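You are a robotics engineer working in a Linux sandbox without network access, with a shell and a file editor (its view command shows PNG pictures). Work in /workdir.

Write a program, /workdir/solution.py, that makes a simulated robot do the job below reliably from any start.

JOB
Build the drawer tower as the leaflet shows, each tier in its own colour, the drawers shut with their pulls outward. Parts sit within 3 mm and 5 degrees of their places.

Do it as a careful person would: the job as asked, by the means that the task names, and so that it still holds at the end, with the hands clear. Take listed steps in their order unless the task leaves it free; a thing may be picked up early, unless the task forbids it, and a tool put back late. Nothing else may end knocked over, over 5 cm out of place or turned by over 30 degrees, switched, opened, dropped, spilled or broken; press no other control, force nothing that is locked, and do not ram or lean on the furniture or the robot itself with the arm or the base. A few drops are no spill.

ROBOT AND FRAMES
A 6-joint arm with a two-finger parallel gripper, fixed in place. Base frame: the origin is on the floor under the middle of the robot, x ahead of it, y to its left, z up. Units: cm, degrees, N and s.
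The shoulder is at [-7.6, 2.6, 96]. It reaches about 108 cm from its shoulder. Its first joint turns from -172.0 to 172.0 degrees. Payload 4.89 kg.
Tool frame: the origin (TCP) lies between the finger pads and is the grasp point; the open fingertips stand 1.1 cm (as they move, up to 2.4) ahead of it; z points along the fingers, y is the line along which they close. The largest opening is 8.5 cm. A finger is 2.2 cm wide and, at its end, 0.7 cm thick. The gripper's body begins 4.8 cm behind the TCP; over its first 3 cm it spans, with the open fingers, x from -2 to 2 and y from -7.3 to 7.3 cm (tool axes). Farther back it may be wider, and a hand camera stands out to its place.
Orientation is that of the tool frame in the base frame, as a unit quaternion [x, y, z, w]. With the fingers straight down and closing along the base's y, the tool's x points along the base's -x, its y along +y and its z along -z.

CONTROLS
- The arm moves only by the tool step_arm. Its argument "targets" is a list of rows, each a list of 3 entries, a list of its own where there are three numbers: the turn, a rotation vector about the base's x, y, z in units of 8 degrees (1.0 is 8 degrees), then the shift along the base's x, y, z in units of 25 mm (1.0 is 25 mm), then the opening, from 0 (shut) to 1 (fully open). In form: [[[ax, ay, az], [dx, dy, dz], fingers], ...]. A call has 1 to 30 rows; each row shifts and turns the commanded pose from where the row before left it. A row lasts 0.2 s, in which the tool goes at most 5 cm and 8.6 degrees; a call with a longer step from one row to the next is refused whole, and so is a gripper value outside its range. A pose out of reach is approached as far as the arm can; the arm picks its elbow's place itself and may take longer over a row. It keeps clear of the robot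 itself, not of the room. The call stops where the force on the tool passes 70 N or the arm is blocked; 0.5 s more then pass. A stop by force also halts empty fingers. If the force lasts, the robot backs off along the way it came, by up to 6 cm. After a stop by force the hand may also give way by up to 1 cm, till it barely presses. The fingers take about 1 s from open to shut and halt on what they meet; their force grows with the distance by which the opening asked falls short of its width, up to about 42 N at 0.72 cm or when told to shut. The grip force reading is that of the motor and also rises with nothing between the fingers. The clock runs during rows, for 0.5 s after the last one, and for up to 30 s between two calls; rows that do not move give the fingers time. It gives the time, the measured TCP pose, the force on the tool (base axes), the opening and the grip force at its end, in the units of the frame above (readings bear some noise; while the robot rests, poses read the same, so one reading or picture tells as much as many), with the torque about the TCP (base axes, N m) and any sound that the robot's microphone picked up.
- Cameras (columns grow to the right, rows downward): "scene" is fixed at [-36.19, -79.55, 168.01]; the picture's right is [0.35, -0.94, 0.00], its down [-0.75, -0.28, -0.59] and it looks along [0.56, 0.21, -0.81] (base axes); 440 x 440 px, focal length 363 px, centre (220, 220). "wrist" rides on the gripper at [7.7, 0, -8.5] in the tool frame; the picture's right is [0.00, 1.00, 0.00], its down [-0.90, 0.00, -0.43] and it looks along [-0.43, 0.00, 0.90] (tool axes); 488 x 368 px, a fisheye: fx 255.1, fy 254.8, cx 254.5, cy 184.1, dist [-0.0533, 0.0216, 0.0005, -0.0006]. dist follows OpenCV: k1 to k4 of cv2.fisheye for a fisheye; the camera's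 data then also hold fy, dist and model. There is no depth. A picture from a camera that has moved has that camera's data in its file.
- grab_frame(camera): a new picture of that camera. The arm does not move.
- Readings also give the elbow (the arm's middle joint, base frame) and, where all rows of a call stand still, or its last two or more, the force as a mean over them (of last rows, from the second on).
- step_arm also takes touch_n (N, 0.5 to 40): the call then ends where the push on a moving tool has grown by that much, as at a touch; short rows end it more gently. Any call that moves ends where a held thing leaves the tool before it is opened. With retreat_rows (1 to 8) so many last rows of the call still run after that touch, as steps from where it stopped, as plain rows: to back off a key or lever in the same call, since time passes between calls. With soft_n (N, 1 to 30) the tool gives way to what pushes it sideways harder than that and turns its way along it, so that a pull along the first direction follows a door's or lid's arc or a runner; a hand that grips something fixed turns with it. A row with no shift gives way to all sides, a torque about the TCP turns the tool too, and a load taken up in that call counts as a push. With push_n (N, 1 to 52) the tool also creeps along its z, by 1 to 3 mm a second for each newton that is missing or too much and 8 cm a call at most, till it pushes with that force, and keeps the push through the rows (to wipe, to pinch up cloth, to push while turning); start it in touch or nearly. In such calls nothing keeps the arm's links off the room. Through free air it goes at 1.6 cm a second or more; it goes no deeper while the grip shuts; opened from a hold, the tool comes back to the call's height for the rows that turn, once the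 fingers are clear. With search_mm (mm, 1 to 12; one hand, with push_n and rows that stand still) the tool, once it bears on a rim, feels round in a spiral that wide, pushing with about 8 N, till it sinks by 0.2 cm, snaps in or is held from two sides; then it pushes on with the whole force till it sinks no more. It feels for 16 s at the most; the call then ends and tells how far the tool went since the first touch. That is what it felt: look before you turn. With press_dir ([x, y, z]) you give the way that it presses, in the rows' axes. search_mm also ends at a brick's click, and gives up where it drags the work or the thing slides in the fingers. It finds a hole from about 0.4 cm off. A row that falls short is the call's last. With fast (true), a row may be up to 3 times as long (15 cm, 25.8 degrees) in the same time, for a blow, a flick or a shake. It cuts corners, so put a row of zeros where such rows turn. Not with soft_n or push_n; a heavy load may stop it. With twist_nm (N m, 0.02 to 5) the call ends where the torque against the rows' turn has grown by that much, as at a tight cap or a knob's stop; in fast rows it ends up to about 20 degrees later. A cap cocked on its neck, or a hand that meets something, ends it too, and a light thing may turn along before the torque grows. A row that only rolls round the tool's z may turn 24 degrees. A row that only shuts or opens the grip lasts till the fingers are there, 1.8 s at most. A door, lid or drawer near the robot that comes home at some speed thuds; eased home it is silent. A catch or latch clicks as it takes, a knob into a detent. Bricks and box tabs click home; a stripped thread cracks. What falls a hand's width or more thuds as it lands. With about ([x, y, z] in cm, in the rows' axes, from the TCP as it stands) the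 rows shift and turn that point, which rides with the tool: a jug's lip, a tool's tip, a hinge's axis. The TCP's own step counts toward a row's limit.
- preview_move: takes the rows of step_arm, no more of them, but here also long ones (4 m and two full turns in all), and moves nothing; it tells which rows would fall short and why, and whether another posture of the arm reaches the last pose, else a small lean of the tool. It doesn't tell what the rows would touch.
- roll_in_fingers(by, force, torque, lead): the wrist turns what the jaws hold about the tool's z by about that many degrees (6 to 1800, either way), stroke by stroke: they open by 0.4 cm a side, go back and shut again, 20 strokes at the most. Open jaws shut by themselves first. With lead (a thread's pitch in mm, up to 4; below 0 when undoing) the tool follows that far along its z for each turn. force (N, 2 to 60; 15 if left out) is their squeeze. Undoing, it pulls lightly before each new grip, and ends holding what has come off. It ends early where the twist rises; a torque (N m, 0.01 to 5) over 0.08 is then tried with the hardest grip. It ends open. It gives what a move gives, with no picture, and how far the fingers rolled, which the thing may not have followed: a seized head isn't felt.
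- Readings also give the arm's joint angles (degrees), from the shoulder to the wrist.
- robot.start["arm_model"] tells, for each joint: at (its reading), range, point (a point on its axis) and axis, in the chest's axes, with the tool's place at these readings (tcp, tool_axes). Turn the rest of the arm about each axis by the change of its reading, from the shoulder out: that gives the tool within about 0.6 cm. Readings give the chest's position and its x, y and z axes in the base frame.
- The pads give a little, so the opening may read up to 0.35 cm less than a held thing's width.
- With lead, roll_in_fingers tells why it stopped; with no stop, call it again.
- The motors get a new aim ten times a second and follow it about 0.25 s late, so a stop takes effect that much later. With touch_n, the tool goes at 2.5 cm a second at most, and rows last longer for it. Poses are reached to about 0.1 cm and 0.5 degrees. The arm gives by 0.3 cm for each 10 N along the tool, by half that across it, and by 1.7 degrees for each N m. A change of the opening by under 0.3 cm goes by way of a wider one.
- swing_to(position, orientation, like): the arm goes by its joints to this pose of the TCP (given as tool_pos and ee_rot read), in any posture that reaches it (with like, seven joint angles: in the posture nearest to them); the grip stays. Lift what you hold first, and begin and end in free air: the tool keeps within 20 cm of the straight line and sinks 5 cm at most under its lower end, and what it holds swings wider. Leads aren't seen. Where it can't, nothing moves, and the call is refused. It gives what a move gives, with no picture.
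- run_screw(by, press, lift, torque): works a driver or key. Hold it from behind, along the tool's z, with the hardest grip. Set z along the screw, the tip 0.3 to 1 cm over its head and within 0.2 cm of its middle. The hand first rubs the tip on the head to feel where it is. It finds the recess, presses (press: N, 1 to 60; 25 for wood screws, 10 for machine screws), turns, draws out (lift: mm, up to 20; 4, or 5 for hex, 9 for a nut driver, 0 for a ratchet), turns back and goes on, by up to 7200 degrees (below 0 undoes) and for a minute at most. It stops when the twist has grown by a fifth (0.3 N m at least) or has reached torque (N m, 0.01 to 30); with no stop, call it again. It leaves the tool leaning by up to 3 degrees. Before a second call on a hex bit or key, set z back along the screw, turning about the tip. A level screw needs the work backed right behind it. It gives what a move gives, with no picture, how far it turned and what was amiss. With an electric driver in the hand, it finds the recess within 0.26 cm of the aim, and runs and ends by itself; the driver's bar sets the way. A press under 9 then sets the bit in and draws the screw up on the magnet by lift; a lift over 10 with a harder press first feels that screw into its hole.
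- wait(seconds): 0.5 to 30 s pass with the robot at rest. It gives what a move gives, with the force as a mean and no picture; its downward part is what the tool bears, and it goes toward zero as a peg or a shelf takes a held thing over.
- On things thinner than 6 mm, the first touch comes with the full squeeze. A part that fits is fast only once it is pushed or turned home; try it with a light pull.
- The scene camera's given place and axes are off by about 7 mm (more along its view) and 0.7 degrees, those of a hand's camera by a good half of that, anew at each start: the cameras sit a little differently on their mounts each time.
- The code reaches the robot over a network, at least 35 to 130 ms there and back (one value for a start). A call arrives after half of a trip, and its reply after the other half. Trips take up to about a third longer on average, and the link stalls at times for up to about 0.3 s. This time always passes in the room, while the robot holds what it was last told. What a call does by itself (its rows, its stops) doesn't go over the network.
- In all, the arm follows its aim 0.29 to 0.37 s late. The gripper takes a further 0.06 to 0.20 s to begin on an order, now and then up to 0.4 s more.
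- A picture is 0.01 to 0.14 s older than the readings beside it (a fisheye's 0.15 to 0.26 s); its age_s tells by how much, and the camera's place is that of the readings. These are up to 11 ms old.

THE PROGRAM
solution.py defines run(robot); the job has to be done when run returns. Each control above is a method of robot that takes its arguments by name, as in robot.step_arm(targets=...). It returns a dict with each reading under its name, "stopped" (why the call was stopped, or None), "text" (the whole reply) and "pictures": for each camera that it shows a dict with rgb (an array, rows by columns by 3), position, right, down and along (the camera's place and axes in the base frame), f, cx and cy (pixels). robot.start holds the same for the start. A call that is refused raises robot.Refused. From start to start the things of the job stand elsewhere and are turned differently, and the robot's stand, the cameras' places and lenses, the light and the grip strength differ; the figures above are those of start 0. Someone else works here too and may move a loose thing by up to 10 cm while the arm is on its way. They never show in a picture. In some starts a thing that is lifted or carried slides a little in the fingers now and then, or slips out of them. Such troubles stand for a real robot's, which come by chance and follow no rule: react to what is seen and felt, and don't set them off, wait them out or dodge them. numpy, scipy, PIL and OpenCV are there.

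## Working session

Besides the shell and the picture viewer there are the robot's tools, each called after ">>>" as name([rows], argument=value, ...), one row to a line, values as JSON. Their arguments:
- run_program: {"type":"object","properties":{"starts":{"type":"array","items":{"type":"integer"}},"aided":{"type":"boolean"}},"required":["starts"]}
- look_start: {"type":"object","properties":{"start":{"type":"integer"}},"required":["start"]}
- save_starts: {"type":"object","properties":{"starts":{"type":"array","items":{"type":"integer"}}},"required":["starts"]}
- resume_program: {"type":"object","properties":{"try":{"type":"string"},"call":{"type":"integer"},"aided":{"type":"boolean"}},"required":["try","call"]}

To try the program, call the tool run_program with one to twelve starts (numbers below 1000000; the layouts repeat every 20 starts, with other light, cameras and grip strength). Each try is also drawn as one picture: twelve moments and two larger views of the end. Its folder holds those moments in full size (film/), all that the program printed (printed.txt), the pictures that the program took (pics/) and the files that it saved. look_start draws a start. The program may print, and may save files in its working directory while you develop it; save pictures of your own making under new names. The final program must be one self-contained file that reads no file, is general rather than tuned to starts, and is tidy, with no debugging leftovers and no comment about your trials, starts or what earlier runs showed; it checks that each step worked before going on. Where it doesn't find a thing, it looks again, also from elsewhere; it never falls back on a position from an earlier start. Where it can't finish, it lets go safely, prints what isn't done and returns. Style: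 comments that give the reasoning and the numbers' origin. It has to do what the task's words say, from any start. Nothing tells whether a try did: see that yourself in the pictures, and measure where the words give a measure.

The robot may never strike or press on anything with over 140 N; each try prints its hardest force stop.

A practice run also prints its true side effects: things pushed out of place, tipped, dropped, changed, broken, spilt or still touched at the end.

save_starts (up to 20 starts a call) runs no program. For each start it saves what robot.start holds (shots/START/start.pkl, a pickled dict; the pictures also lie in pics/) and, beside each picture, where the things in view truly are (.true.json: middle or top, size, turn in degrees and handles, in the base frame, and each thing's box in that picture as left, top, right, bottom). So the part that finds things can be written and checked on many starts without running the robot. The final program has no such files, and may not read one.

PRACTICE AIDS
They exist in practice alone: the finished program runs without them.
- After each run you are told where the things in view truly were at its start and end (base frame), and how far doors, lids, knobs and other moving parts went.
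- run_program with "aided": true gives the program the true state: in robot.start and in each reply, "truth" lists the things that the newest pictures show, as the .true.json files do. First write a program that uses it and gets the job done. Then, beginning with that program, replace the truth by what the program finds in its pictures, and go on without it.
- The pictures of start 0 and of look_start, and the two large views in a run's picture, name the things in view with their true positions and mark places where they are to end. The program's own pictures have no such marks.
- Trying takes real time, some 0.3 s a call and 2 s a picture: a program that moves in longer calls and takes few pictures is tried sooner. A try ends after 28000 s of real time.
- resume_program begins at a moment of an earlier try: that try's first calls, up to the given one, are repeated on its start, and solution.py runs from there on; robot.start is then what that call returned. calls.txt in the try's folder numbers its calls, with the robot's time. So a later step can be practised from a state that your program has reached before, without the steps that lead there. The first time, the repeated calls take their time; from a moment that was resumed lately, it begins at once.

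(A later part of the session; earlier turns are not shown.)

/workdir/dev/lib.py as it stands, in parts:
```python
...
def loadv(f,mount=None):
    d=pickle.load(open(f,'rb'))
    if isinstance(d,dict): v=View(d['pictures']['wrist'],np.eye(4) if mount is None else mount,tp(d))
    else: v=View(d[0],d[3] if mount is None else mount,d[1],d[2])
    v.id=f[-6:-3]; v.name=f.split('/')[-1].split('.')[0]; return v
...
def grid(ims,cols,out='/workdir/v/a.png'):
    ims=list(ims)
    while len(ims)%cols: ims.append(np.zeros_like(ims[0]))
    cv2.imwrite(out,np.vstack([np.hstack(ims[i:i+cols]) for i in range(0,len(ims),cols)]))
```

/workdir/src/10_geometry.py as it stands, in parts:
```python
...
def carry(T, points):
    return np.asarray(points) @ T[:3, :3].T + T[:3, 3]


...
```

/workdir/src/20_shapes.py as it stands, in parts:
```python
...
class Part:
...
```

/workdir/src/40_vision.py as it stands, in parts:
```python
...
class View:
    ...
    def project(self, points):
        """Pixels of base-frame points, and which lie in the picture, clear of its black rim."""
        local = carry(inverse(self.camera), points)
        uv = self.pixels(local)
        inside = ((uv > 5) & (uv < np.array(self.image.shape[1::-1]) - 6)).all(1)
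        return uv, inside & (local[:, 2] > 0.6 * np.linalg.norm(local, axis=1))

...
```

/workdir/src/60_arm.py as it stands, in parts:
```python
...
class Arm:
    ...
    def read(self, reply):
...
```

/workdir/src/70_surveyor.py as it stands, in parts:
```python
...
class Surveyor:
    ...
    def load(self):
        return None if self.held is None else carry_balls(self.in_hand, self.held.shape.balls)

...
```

View /workdir/runs/047_start1120/film.png

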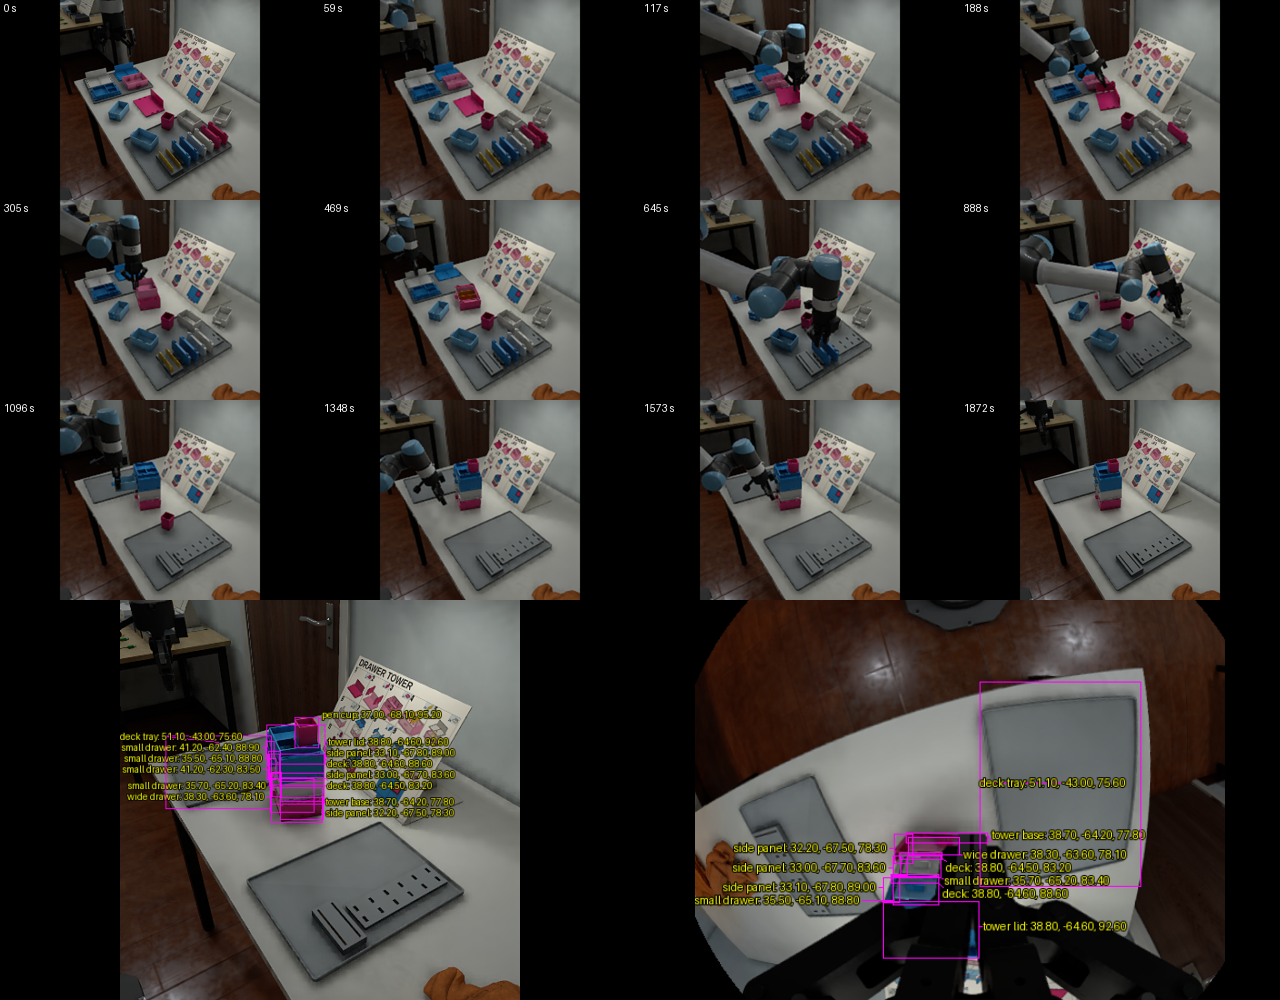

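```bash
cd /workdir; sed -n '/STEP 7/,$p' runs/047_start1120/log.txt | grep -v "^place\|edgewise\|lifted\|held\|taken" | cut -c1-130 | head -150
```

```text
STEP 7 ('side', 'white') 500.9 call 295
plan white side 0.0 [-95.23  72.81  22.75  95.56  90.    39.75] [-68.51  39.25  79.84 119.08  90.    -5.65]
  refit 51 white side 0.87 0.0 [ 0.06  0.   -0.   -0.    0.   -0.04]
  gripped 0.85 28.9 [ 0.56 -0.02  0.1 ] [-0.02  0.06 -0.04 -0.06 -0.15  0.21]
  track 53 white deck 0.92 [-0.01  0.06 -0.08]
  seat [-0.06 -0.08  0.03  0.07 -0.01 -0.27] 0.85
  track 54 white deck 0.87 [-0.03 -0.06  0.06]
  check 54 white side 0.85 [ 0.04 -0.02 -0.01  0.58 -0.46 -0.4 ] ASTRAY 0.76
STEP 8 ('side', 'white') 548.2 call 324
plan white side 1.0 [-91.55  72.99  24.57 104.88  96.83  42.79] [-79.95  35.42  89.89 134.87  87.08 -16.83]
  refit 55 white side 0.76 0.0 [ 0.07  0.04  0.    0.    0.   -0.27]
  gripped 0.9 28.4 [ 0.31 -0.55 -0.1 ] [-0.1   0.09  0.11  0.15  0.12 -0.12]
  track 57 white deck 0.78 [-0.07 -0.05  0.03]
  seat [ 0.12 -0.02 -0.08  0.01  0.08  0.32] 0.9
  track 58 white deck 0.75 [ 0.05  0.   -0.16]
  check 58 white side 0.9 [ 0.07 -0.04  0.01  0.05  0.    0.63] 
STEP 9 ('deck', 'blue') 586.4 call 346
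plan blue deck 0.0 [-45.97  43.98  81.1  125.08  90.     3.81] [-73.03  42.42  66.68 109.1   90.    79.98]
  refit 59 blue deck 0.95 40.5 [ 0.01 -0.   -0.    0.   -0.   -0.02]
  gripped 0.39 25.5 [-0.27  0.11  0.65] [ 0.15 -0.03  0.1  -0.   -0.   -0.11]
  track 62 white deck 0.84 [0.04 0.02 0.03]
  seat [0.02 0.05 0.02 0.19 0.21 0.26] 0.39
  track 64 white deck 0.96 [0.02 0.03 0.21]
  check 64 blue deck 0.93 [ 0.01 -0.05 -0.02  0.1   0.05  0.01] 
STEP 10 ('side', 'blue') 630.0 call 372
plan blue side 0.0 [-98.97  60.63  47.32 107.95  90.    36.14] [-68.51  35.99  76.71 112.7   90.    -5.75]
  refit 65 blue side 0.86 0.0 [ 0.03  0.01  0.01  0.   -0.    0.1 ]
  gripped 0.89 28.9 [-0.32  0.3   0.07] [-0.09  0.04  0.14  0.06  0.15  0.19]
  track 67 blue deck 0.88 [ 0.01  0.05 -0.18]
  seat [ 0.03  0.    0.02 -0.19  0.32 -0.32] 0.89
  track 68 blue deck 0.85 [ 0.03 -0.   -0.21]
  check 68 blue side 0.84 [ 0.03  0.02  0.01  0.57 -0.23 -0.27] ASTRAY 0.74
STEP 11 ('side', 'blue') 680.0 call 404
plan blue side 0.0 [-97.05  65.66  37.24 102.9   90.    37.98] [-78.9   36.08  76.56 112.64  90.   -15.76]
  refit 69 blue side 0.73 0.0 [ 0.06 -0.    0.   -0.    0.    0.08]
  gripped 0.88 28.5 [ 0.23 -0.06  0.06] [ 0.   -0.02  0.07  0.04 -0.11 -0.14]
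  track 71 blue deck 0.82 [-0.04  0.02  0.03]
  seat [ 0.01  0.05 -0.02 -0.21 -0.05 -0.15] 0.88
  track 72 blue deck 0.84 [ 0.06 -0.01  0.04]
  check 72 blue side 0.84 [ 0.    0.02 -0.   -0.01  0.03 -0.23] 
STEP 12 ('top', 'blue') 721.5 call 429
plan blue top 0.0 [ -62.46   26.08  116.47  142.55   90.   -102.71] [-74.26  35.63  71.57 107.2   90.   -11.18]
  refit 73 blue top 0.93 30.2 [0.03 0.06 0.03 0.   0.   0.  ]
  gripped 0.32 24.7 [-0.25 -0.24  1.18] [-0.08 -0.12  0.21 -0.    0.    0.25]
  track 76 blue deck 0.83 [-0.04  0.01  0.3 ]
  seat [-0.02 -0.07  0.02 -0.13  0.33  0.08] 0.32
  track 78 blue deck 0.96 [ 0.01 -0.09  0.06]
  check 78 blue top 0.95 [-0.   -0.04 -0.01  0.1   0.27  0.07] 
STEP 13 ('small drawer', 'white') 772.7 call 460
  refit 79 white small drawer 0.9 15.7 [ 0.11  0.07  0.04 -0.    0.    0.42]
  gripped 5.81 28.9 [ 0.09 -0.23  2.58] [ 0.09 -0.14  0.05  0.1   0.05  0.06]
  refit 83 white small drawer 0.91 17.3 [-0.02 -0.03  0.05 -0.   -0.    0.08]
STEP 13 ('small drawer', 'white') 814.3 call 483
plan white small drawer 1.5 [-65.32  21.48 129.9  160.97  87.16 -16.35] [-72.37  32.39  97.15 139.4   88.33  -9.5 ]
  refit 84 white small drawer 0.9 21.4 [ 0.02  0.01 -0.01 -0.   -0.   -0.02]
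  gripped 5.81 28.2 [ 0.07  0.14 -0.01] [ 0.18  0.11  0.   -0.16  0.16  0.27]
  track 87 white deck 0.86 [0.   0.01 0.01]
  slid [-0.   -9.21  0.25  0.04 -0.02  0.12] [-0.7  0.  -0.1] False
  slid [-0.2  -8.32  0.3   0.05 -0.03  0.22] [-2.1 -0.6 -0.1] False
  slid [-0.15 -3.29  0.27  0.04 -0.03  0.27] [-0.9 -0.5 -0.5] False
  pushed  0.03 [-0.7  1.1 -1. ]
  track 89 white deck 0.63 [ 0.01 -0.03 -0.13]
  check 89 white small drawer 0.9 [-0.06  0.02  0.01 -0.05 -0.01 -0.19] 
STEP 14 ('small drawer', 'white') 876.9 call 520
  refit 90 white small drawer 0.78 5.4 [ 0.09  0.01 -0.01 -0.    0.    0.41]
  gripped 0.28 24.2 [ 0.07  0.18 -0.1 ] [ 0.01  0.08 -0.03  0.11 -0.22 -0.15]
  refit 94 white small drawer 0.85 7.1 [ 0.07  0.08  0.03 -0.    0.   -0.24]
STEP 14 ('small drawer', 'white') 919.4 call 544
plan white small drawer 1.5 [-64.97  21.57 129.83 161.02  87.27 -15.67] [-77.88  32.38  97.1  139.15  87.42 -14.81]
  refit 95 white small drawer 0.87 10.2 [ 0.01 -0.04  0.01 -0.   -0.   -0.11]
  gripped 5.8 29.0 [-0.03  0.31  2.61] [-0.01 -0.01  0.08 -0.03  0.12  0.17]
  track 98 white deck 0.69 [-0.05 -0.05  0.01]
  slid [-0.04 -9.21  0.32  0.16  0.18  0.15] [-0.1  0.8 -1.3] False
  slid [ 0.07 -8.3   0.31  0.16  0.18  0.15] [ 0.6  0.7 -0.7] False
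  slid [-0.01 -3.26  0.27  0.16  0.18  0.15] [ 0.8 -0.1 -0.5] False
  pushed  -0.02 [0.2 1.  0.2]
  track 100 white deck 0.84 [ 0.03 -0.01 -0.18]
  check 100 white small drawer 0.86 [-0.07  0.04  0.01 -0.06 -0.01 -0.25] 
STEP 15 ('small drawer', 'blue') 987.0 call 584
plan blue small drawer 0.5 [-86.54  28.7  113.12 141.82  90.   -78.65] [-71.7   31.98  85.03 117.01  90.    -8.68]
  refit 101 blue small drawer 0.9 13.9 [ 0.06  0.01 -0.01 -0.   -0.    0.41]
  gripped 5.8 27.7 [-0.26  0.04  0.19] [-0.18  0.1  -0.01  0.11 -0.01 -0.21]
  track 104 blue deck 0.89 [0.   0.06 0.06]
  slid [ 0.09 -9.2   0.13 -0.06  0.08  0.09] [-0.4 -0.2 -1.7] False
  slid [-0.01 -8.27  0.23 -0.06  0.08  0.09] [ 0.6  0.2 -0.6] False
  slid [-0.09 -3.77  0.21 -0.06  0.08  0.09] [ 0.6  0.9 -1.4] False
  pushed  -0.02 [-0.3  0.2 -0.3]
  track 106 blue deck 0.91 [-0.01  0.03  0.09]
  check 106 blue small drawer 0.87 [ 0.    0.02  0.02 -0.09  0.01 -0.13] 
STEP 16 ('small drawer', 'blue') 1053.2 call 621
plan blue small drawer 0.5 [-96.81  39.56  91.58 131.15  90.    11.57] [-76.85  32.1   84.83 116.93  90.   -13.98]
  refit 107 blue small drawer 0.94 15.9 [ 0.07  0.03  0.02 -0.    0.    0.2 ]
  gripped 5.8 28.2 [0.06 0.16 0.04] [-0.03 -0.08  0.   -0.11  0.35 -0.38]
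  track 110 blue deck 0.92 [ 0.01 -0.01 -0.13]
  slid [ 0.07 -9.36  0.2  -0.11 -0.23 -0.04] [ 0.4  0.8 -0.6] False
  slid [-0.13 -9.21  0.57  0.32 -0.49  0.19] [-0.2  0.7 -0.4] True
  slid [-0.11 -9.23  0.55  0.17 -0.46  0.03] [-0.4  0.5 -0.3] True
  slid [ 0.17 -8.23  0.52  0.11 -0.36  0.03] [-0.3 -0.2 -1.1] False
  slid [ 0.11 -3.73  0.48  0.26 -0.4   0.03] [ 0.6 -0.2 -1. ] False
  pushed  0.07 [ 0.6 -0.7  0.4]
  nudge 113 [0.65 0.8 ] MOVED [0.07 0.27 2.41]
  track 113 blue deck 0.88 [0.   0.01 0.1 ]
  check 113 blue small drawer 0.89 [-0.09 -0.48 -0.02 -0.19 -0.05 -0.72] ASTRAY 0.25
STEP 17 ('cup', 'pink') 1142.8 call 677
plan pink cup 3.0 [-98.15  47.17  80.2  133.45  60.57 102.24] [-65.75  37.7   69.04 109.69 119.87 -95.9 ]
  refit 114 pink cup 0.88 0.0 [ 0.01  0.   -0.   -0.   -0.   -0.3 ]
  gripped 4.24 28.3 [-0.12 -0.24  0.06] [ 0.05  0.02 -0.01  0.03 -0.34  0.15]
  track 117 blue top 0.93 [-0.05  0.04  0.29]
  seat [-0.06 -0.01  0.1   0.03  0.06 -0.1 ] 4.24
  track 118 blue top 0.91 [ 0.01  0.02 -0.01]
  check 118 pink cup 0.93 [-0.01 -0.03 -0.01  0.02 -0.01 -0.11] 
  track 119 pink base 0.65 [-0.08 -0.08 -0.36]
  check 119 pink wide drawer 0.87 [ 0.   -0.5  -0.02 -0.53  0.08 -1.66] ASTRAY 0.30
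  pushed stopped in row 4: the force on 0.24 [ 0.1  0.1 -0.3]
  pushed stopped in row 4: the force on 0.26 [ 0.6  0.6 -0.3]
  pushed stopped in row 3: the force on 0.25 [0.2 0.8 0.6]
  track 120 pink base 0.63 [ 0.    0.02 -0.33]
  check 120 pink wide drawer 0.84 [ 0.07 -0.3   0.02 -0.6   0.05 -1.47] ASTRAY 0.55
  pushed stopped in row 5: the force on 0.29 [-0.3  0.5  0.4]
  pushed stopped in row 3: the force on 0.28 [ 0.5  0.6 -0.4]
  pushed stopped in row 3: the force on 0.29 [-0.4  0.3 -0.9]
  track 121 pink base 0.65 [-0.02 -0.02 -0.17]
  check 121 pink wide drawer 0.85 [ 0.1  -0.3  -0.   -0.6   0.33 -1.37] ASTRAY 0.59
  pushed stopped in row 7: the force on 0.29 [-0.5  0.2 -0.2]
  pushed stopped in row 3: the force on 0.29 [-0.3  0.9 -1.4]
  pushed stopped in row 3: the force on 0.29 [-0.2 -0.3 -0.7]
  track 122 pink base 0.63 [-0.02  0.   -0.09]
  check 122 pink wide drawer 0.85 [ 0.15 -0.34  0.02 -0.42  0.18 -1.54] ASTRAY 0.62
  pushed stopped in row 7: the force on 0.28 [-0.1 -1.2 -0.8]
  pushed stopped in row 3: the force on 0.28 [ 0.2  0.5 -0.7]
  pushed stopped in row 3: the force on 0.27 [-0.5  0.3 -0.2]
TROUBLE the pink wide drawer is not seen to be shut call 752 1288.8
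  track 123 pink base 0.74 [-0.03 -0.01  0.07]
  check 123 pink wide drawer 0.78 [ 0.15 -0.31  0.01 -0.48  0.43 -1.57] ASTRAY 0.64
  pushed stopped in row 6: the force on 0.3 [-0.6  0.3 -0.7]
  pushed stopped in row 3: the force on 0.3 [-0.5  1.  -0.3]
  pushed stopped in row 3: the force on 0.3 [ 0.1  0.  -0.6]
  track 124 pink base 0.76 [-0.02  0.05  0.02]
  check 124 pink wide drawer 0.85 [ 0.19 -0.32  0.02 -0.69  0.18 -1.33] ASTRAY 0.60
  pushed stopped in row 6: the force on 0.31 [-0.5  1.   0.9]
  pushed stopped in row 3: the force on 0.29 [0.1 0.2 0.2]
  pushed stopped in row 3: the force on 0.29 [ 0.8  0.8 -0.6]
  track 125 pink base 0.67 [ 0.07 -0.02 -0.08]
  check 125 pink wide drawer 0.83 [ 0.13 -0.27 -0.02 -0.3   0.39 -1.23] ASTRAY 0.65
  pushed stopped in row 5: the force on 0.27 [-1.1  0.7 -0.5]
  pushed stopped in row 3: the force on 0.27 [-0.4  0.2 -0.3]
  pushed stopped in row 2: the force on 0.26 [ 0.6  0.3 -0.5]
  track 126 pink base 0.67 [-0.05  0.01  0.22]
  check 126 pink wide drawer 0.87 [ 0.12 -0.29  0.01 -0.43  0.17 -1.44] ASTRAY 0.60
  pushed stopped in row 6: the force on 0.33 [ 0.1  0.6 -1.4]
```

```bash
cd /workdir; cat dev/ov.py; python dev/ov.py 047:1120 44 48 49 50 -c 2 -s 1.5
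```

```text
# python dev/ov.py RUN ids... [-s scale] [-c cols] [-n no overlay]
exec(open('/workdir/dev/lib.py').read())
a=sys.argv[1:]; r=a.pop(0).split(':'); d=glob.glob('/workdir/runs/%s_start%s'%(r[0],r[1] if r[1:] else '*'))[0]; sc=2; cols=2; plain=False; crop=None; ids=[]
while a:
    k=a.pop(0)
    if k=='-s': sc=float(a.pop(0))
    elif k=='-c': cols=int(a.pop(0))
    elif k=='-n': plain=True
    elif k=='-k': crop=[int(x) for x in a.pop(0).split(',')]
    else: ids.append(int(k))
ims=[]
for i in ids:
    f='%s/v%03d.pk'%(d,i); v=loadv(f); ps=[Part(*p) for p in pickle.load(open(f,'rb'))[4] if p[0]!='leaflet']
    im=overlay(v,[] if plain else ps,sc)
    if crop: im=im[int(crop[1]*sc):int(crop[3]*sc),int(crop[0]*sc):int(crop[2]*sc)]
    ims.append(im)
grid(ims,cols)
```

```bash
cd /workdir; sed -n '/STEP 16/,/STEP 17/p' runs/047_start1120/log.txt | cut -c1-150; sed -n 640,678p runs/047_start1120/calls.txt | cut -c1-200; python dev/ov.py 047:1120 106 110 111 112 113 119 -c 3 -s 1.3 -n
```

```text
STEP 16 ('small drawer', 'blue') 1053.2 call 621
plan blue small drawer 0.5 [-96.81  39.56  91.58 131.15  90.    11.57] [-76.85  32.1   84.83 116.93  90.   -13.98]
  refit 107 blue small drawer 0.94 15.9 [ 0.07  0.03  0.02 -0.    0.    0.2 ]
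  gripped 5.8 28.2 [0.06 0.16 0.04] [-0.03 -0.08  0.   -0.11  0.35 -0.38]
  taken 108 blue small drawer [-0.01  0.08  0.01  0.15 -0.17 -0.09]
  lifted 5.8 [-0.04  0.05 -0.35] 1076.7
  held 109 blue small drawer 0.71 0.75 0.8  [ 0.03  0.02 -0.02 -0.05 -0.28 -0.02]
  track 110 blue deck 0.92 [ 0.01 -0.01 -0.13]
  held 111 blue small drawer 0.71 0.75 0.8  [-0.02 -0.01  0.02  0.27 -0.03 -0.26]
  slid [ 0.07 -9.36  0.2  -0.11 -0.23 -0.04] [ 0.4  0.8 -0.6] False
  held 112 blue small drawer 0.71 0.77 0.82  [ 0.01  0.02  0.02  0.01 -0.    0.07]
  slid [-0.13 -9.21  0.57  0.32 -0.49  0.19] [-0.2  0.7 -0.4] True
  slid [-0.11 -9.23  0.55  0.17 -0.46  0.03] [-0.4  0.5 -0.3] True
  slid [ 0.17 -8.23  0.52  0.11 -0.36  0.03] [-0.3 -0.2 -1.1] False
  slid [ 0.11 -3.73  0.48  0.26 -0.4   0.03] [ 0.6 -0.2 -1. ] False
  pushed  0.07 [ 0.6 -0.7  0.4]
  nudge 113 [0.65 0.8 ] MOVED [0.07 0.27 2.41]
  track 113 blue deck 0.88 [0.   0.01 0.1 ]
  check 113 blue small drawer 0.89 [-0.09 -0.48 -0.02 -0.19 -0.05 -0.72] ASTRAY 0.25
STEP 17 ('cup', 'pink') 1142.8 call 677
640 1082.0 s grab_frame
641 1086.8 s step_arm
642 1087.0 s grab_frame
643 1088.5 s step_arm
644 1089.8 s step_arm
645 1091.0 s step_arm
646 1092.2 s step_arm
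647 1093.4 s step_arm
648 1094.6 s step_arm
649 1095.9 s step_arm
650 1098.5 s step_arm
651 1100.5 s step_arm
652 1100.7 s grab_frame
653 1102.1 s step_arm
654 1103.3 s step_arm
655 1104.5 s step_arm
656 1105.8 s step_arm
657 1107.0 s step_arm
658 1108.2 s step_arm
659 1109.5 s step_arm
660 1112.4 s step_arm
661 1113.7 s step_arm
662 1114.9 s step_arm
663 1116.1 s step_arm
664 1118.5 s step_arm
665 1122.0 s step_arm
666 1123.0 s step_arm
667 1124.4 s step_arm
668 1125.4 s step_arm
669 1127.2 s step_arm
670 1129.1 s step_arm
671 1130.7 s step_arm
672 1133.9 s step_arm
673 1135.9 s step_arm
674 1137.5 s step_arm
675 1140.7 s step_arm
676 1142.8 s step_arm
677 1143.0 s grab_frame
678 1145.5 s step_arm
```

View /workdir/v/a.png

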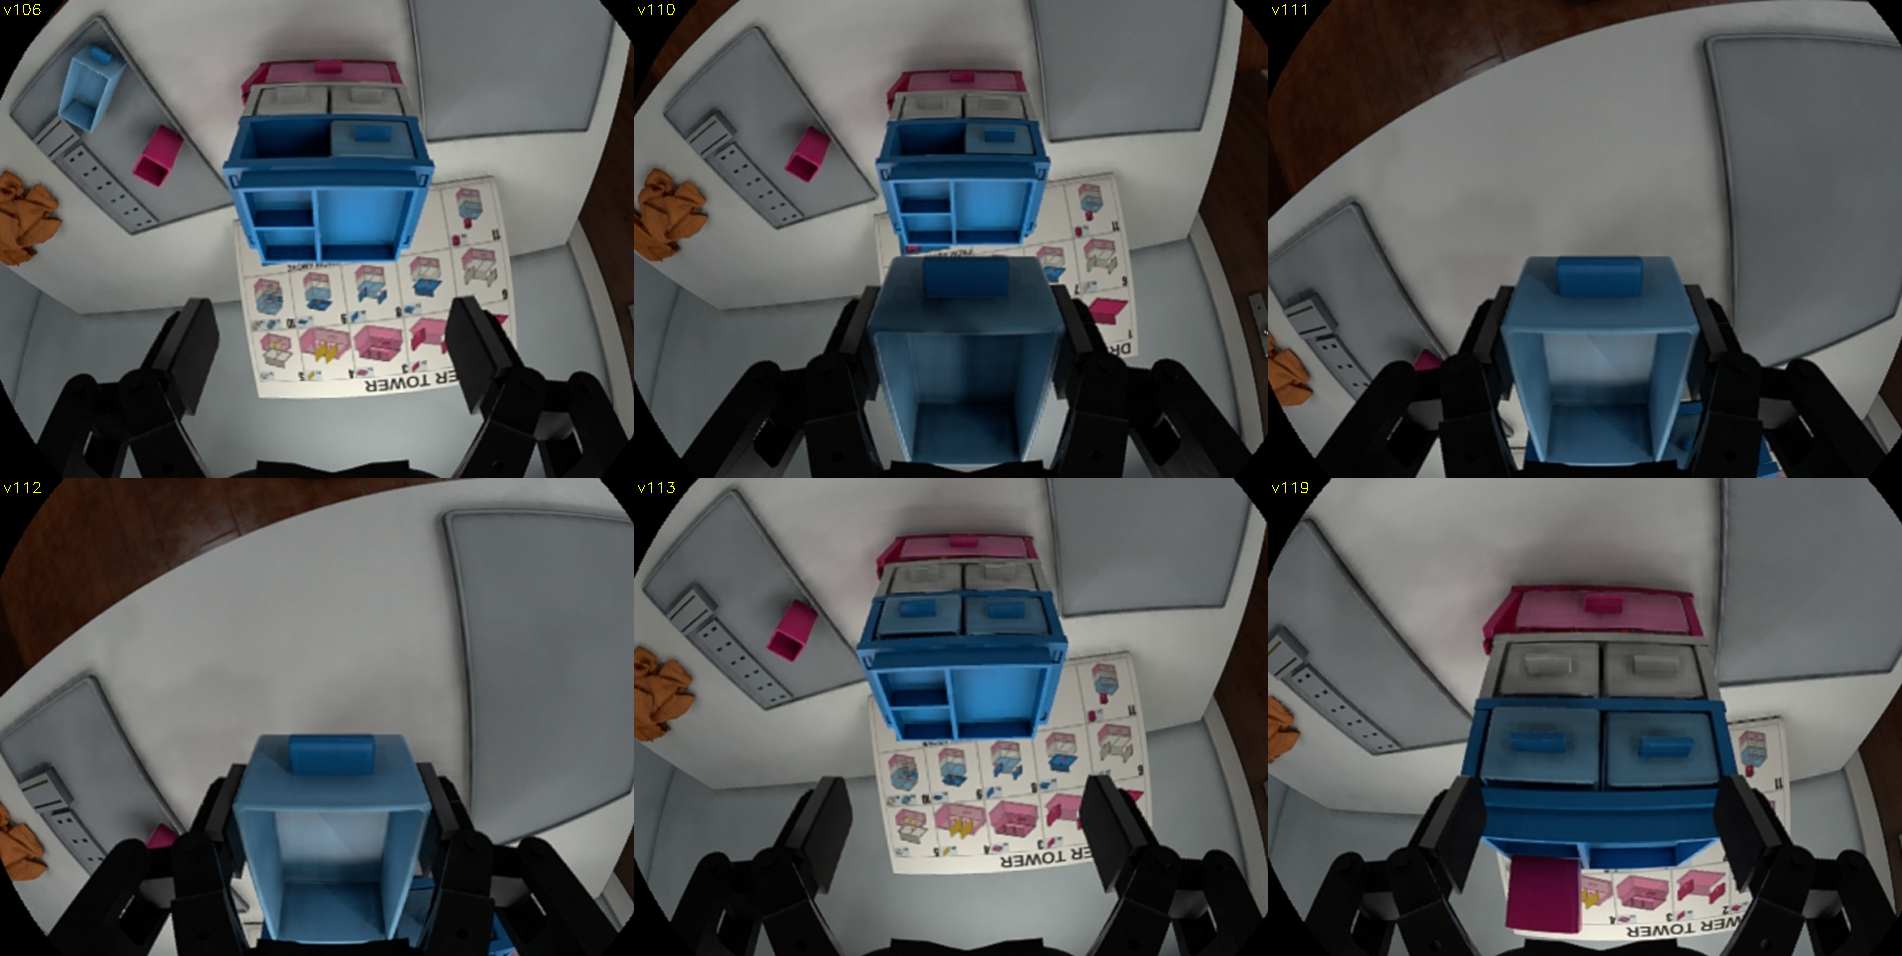

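```bash
cd /workdir; python dev/ov.py 047:1120 29 34 42 44 48 50 -c 3 -s 1.3
```

```text
(no output)
```

View /workdir/v/a.png

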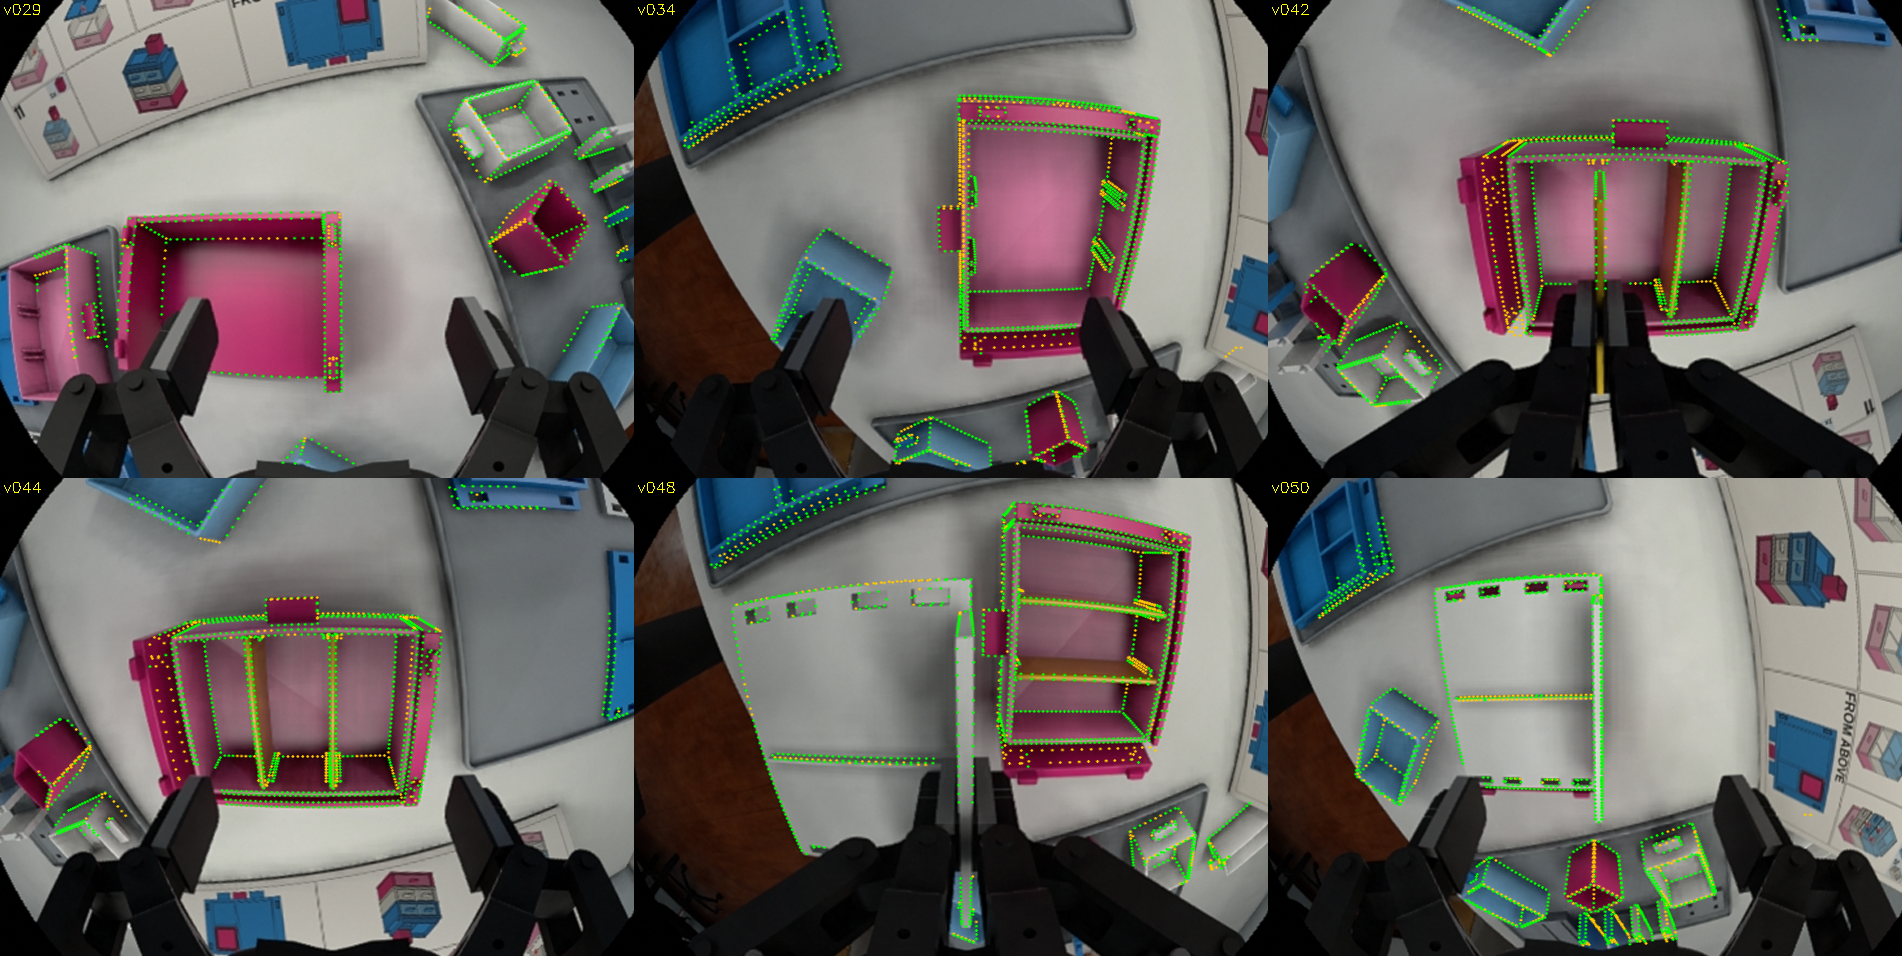

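```bash
cd /workdir; python dev/ov.py 047:1120 30 32 33 34 -c 2 -s 1.8;  sed -n 140,206p runs/047_start1120/calls.txt | cut -c1-30 | tr '\n' ';' | sed 's/step_arm//g'
```

```text
140 264.7 s grab_frame;141 266.4 s ;142 274.0 s ;143 275.8 s ;144 276.0 s grab_frame;145 277.7 s ;146 278.9 s ;147 280.1 s ;148 281.3 s ;149 282.5 s ;150 284.6 s ;151 285.8 s ;152 287.0 s ;153 287.1 s grab_frame;154 289.0 s ;155 289.1 s grab_frame;156 294.8 s ;157 296.8 s ;158 296.9 s grab_frame;159 298.8 s ;160 300.0 s ;161 301.3 s ;162 302.5 s ;163 303.7 s ;164 304.9 s ;165 306.1 s ;166 307.7 s ;167 308.9 s ;168 310.2 s ;169 311.4 s ;170 312.6 s ;171 313.8 s ;172 315.2 s ;173 316.6 s ;174 317.9 s ;175 319.3 s ;176 320.6 s ;177 322.4 s ;178 323.6 s ;179 324.8 s ;180 326.1 s ;181 327.3 s ;182 328.5 s ;183 329.7 s ;184 331.3 s ;185 332.5 s ;186 333.8 s ;187 335.0 s ;188 336.2 s ;189 339.2 s ;190 340.4 s ;191 341.6 s ;192 343.2 s ;193 344.5 s ;194 345.7 s ;195 346.9 s ;196 348.1 s ;197 349.4 s ;198 350.6 s ;199 352.3 s ;200 354.2 s ;201 355.2 s ;202 357.2 s ;203 359.2 s ;204 360.2 s ;205 360.4 s grab_frame;206 362.2 s ;
```

View /workdir/v/a.png

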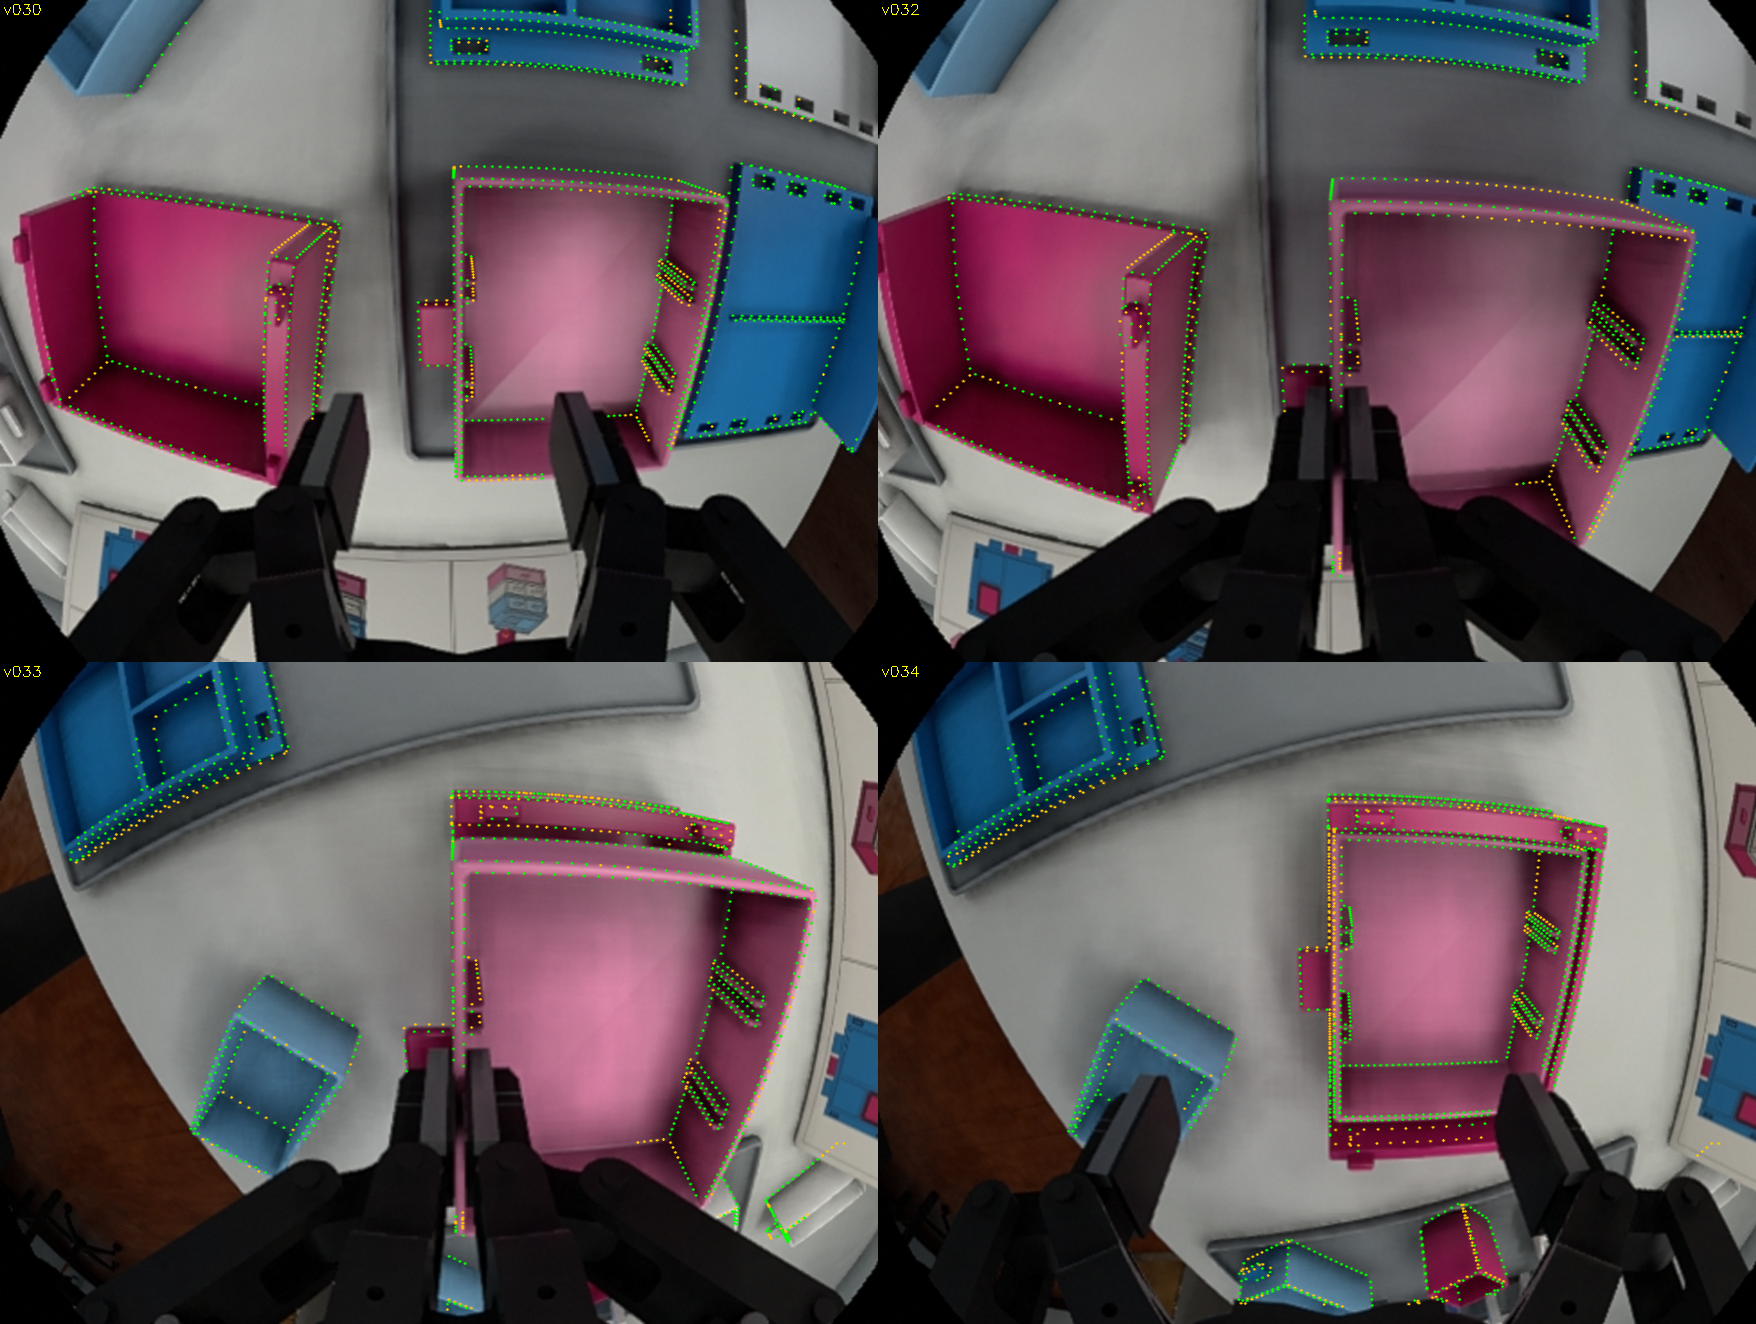

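```bash
cd /workdir; cat > /tmp/w.py <<'E'
exec(open('/workdir/dev/lib.py').read())
ims=[]
for i in (29,30,32):
    f='runs/047_start1120/v%03d.pk'%i; v=loadv(f); ps=[Part(*p) for p in pickle.load(open(f,'rb'))[4] if p[0]=='side' and p[1]=='pink']
    sc=4; im=cv2.resize(v.lens['rgb'][...,::-1],None,fx=sc,fy=sc,interpolation=cv2.INTER_CUBIC)
    for p in ps:
        uv,_=v.project(carry(p.pose,p.shape.points))
        for u in uv: cv2.circle(im,tuple(np.round((u+.5)*sc-.5).astype(int)),1,(0,255,0),-1)
    x0,y0=(140,140) if i==29 else (0,80)
    ims.append(im[y0*sc:(y0+180)*sc,x0*sc:(x0+140)*sc])
grid(ims,3)
E
python /tmp/w.py
```

```text
(no output)
```

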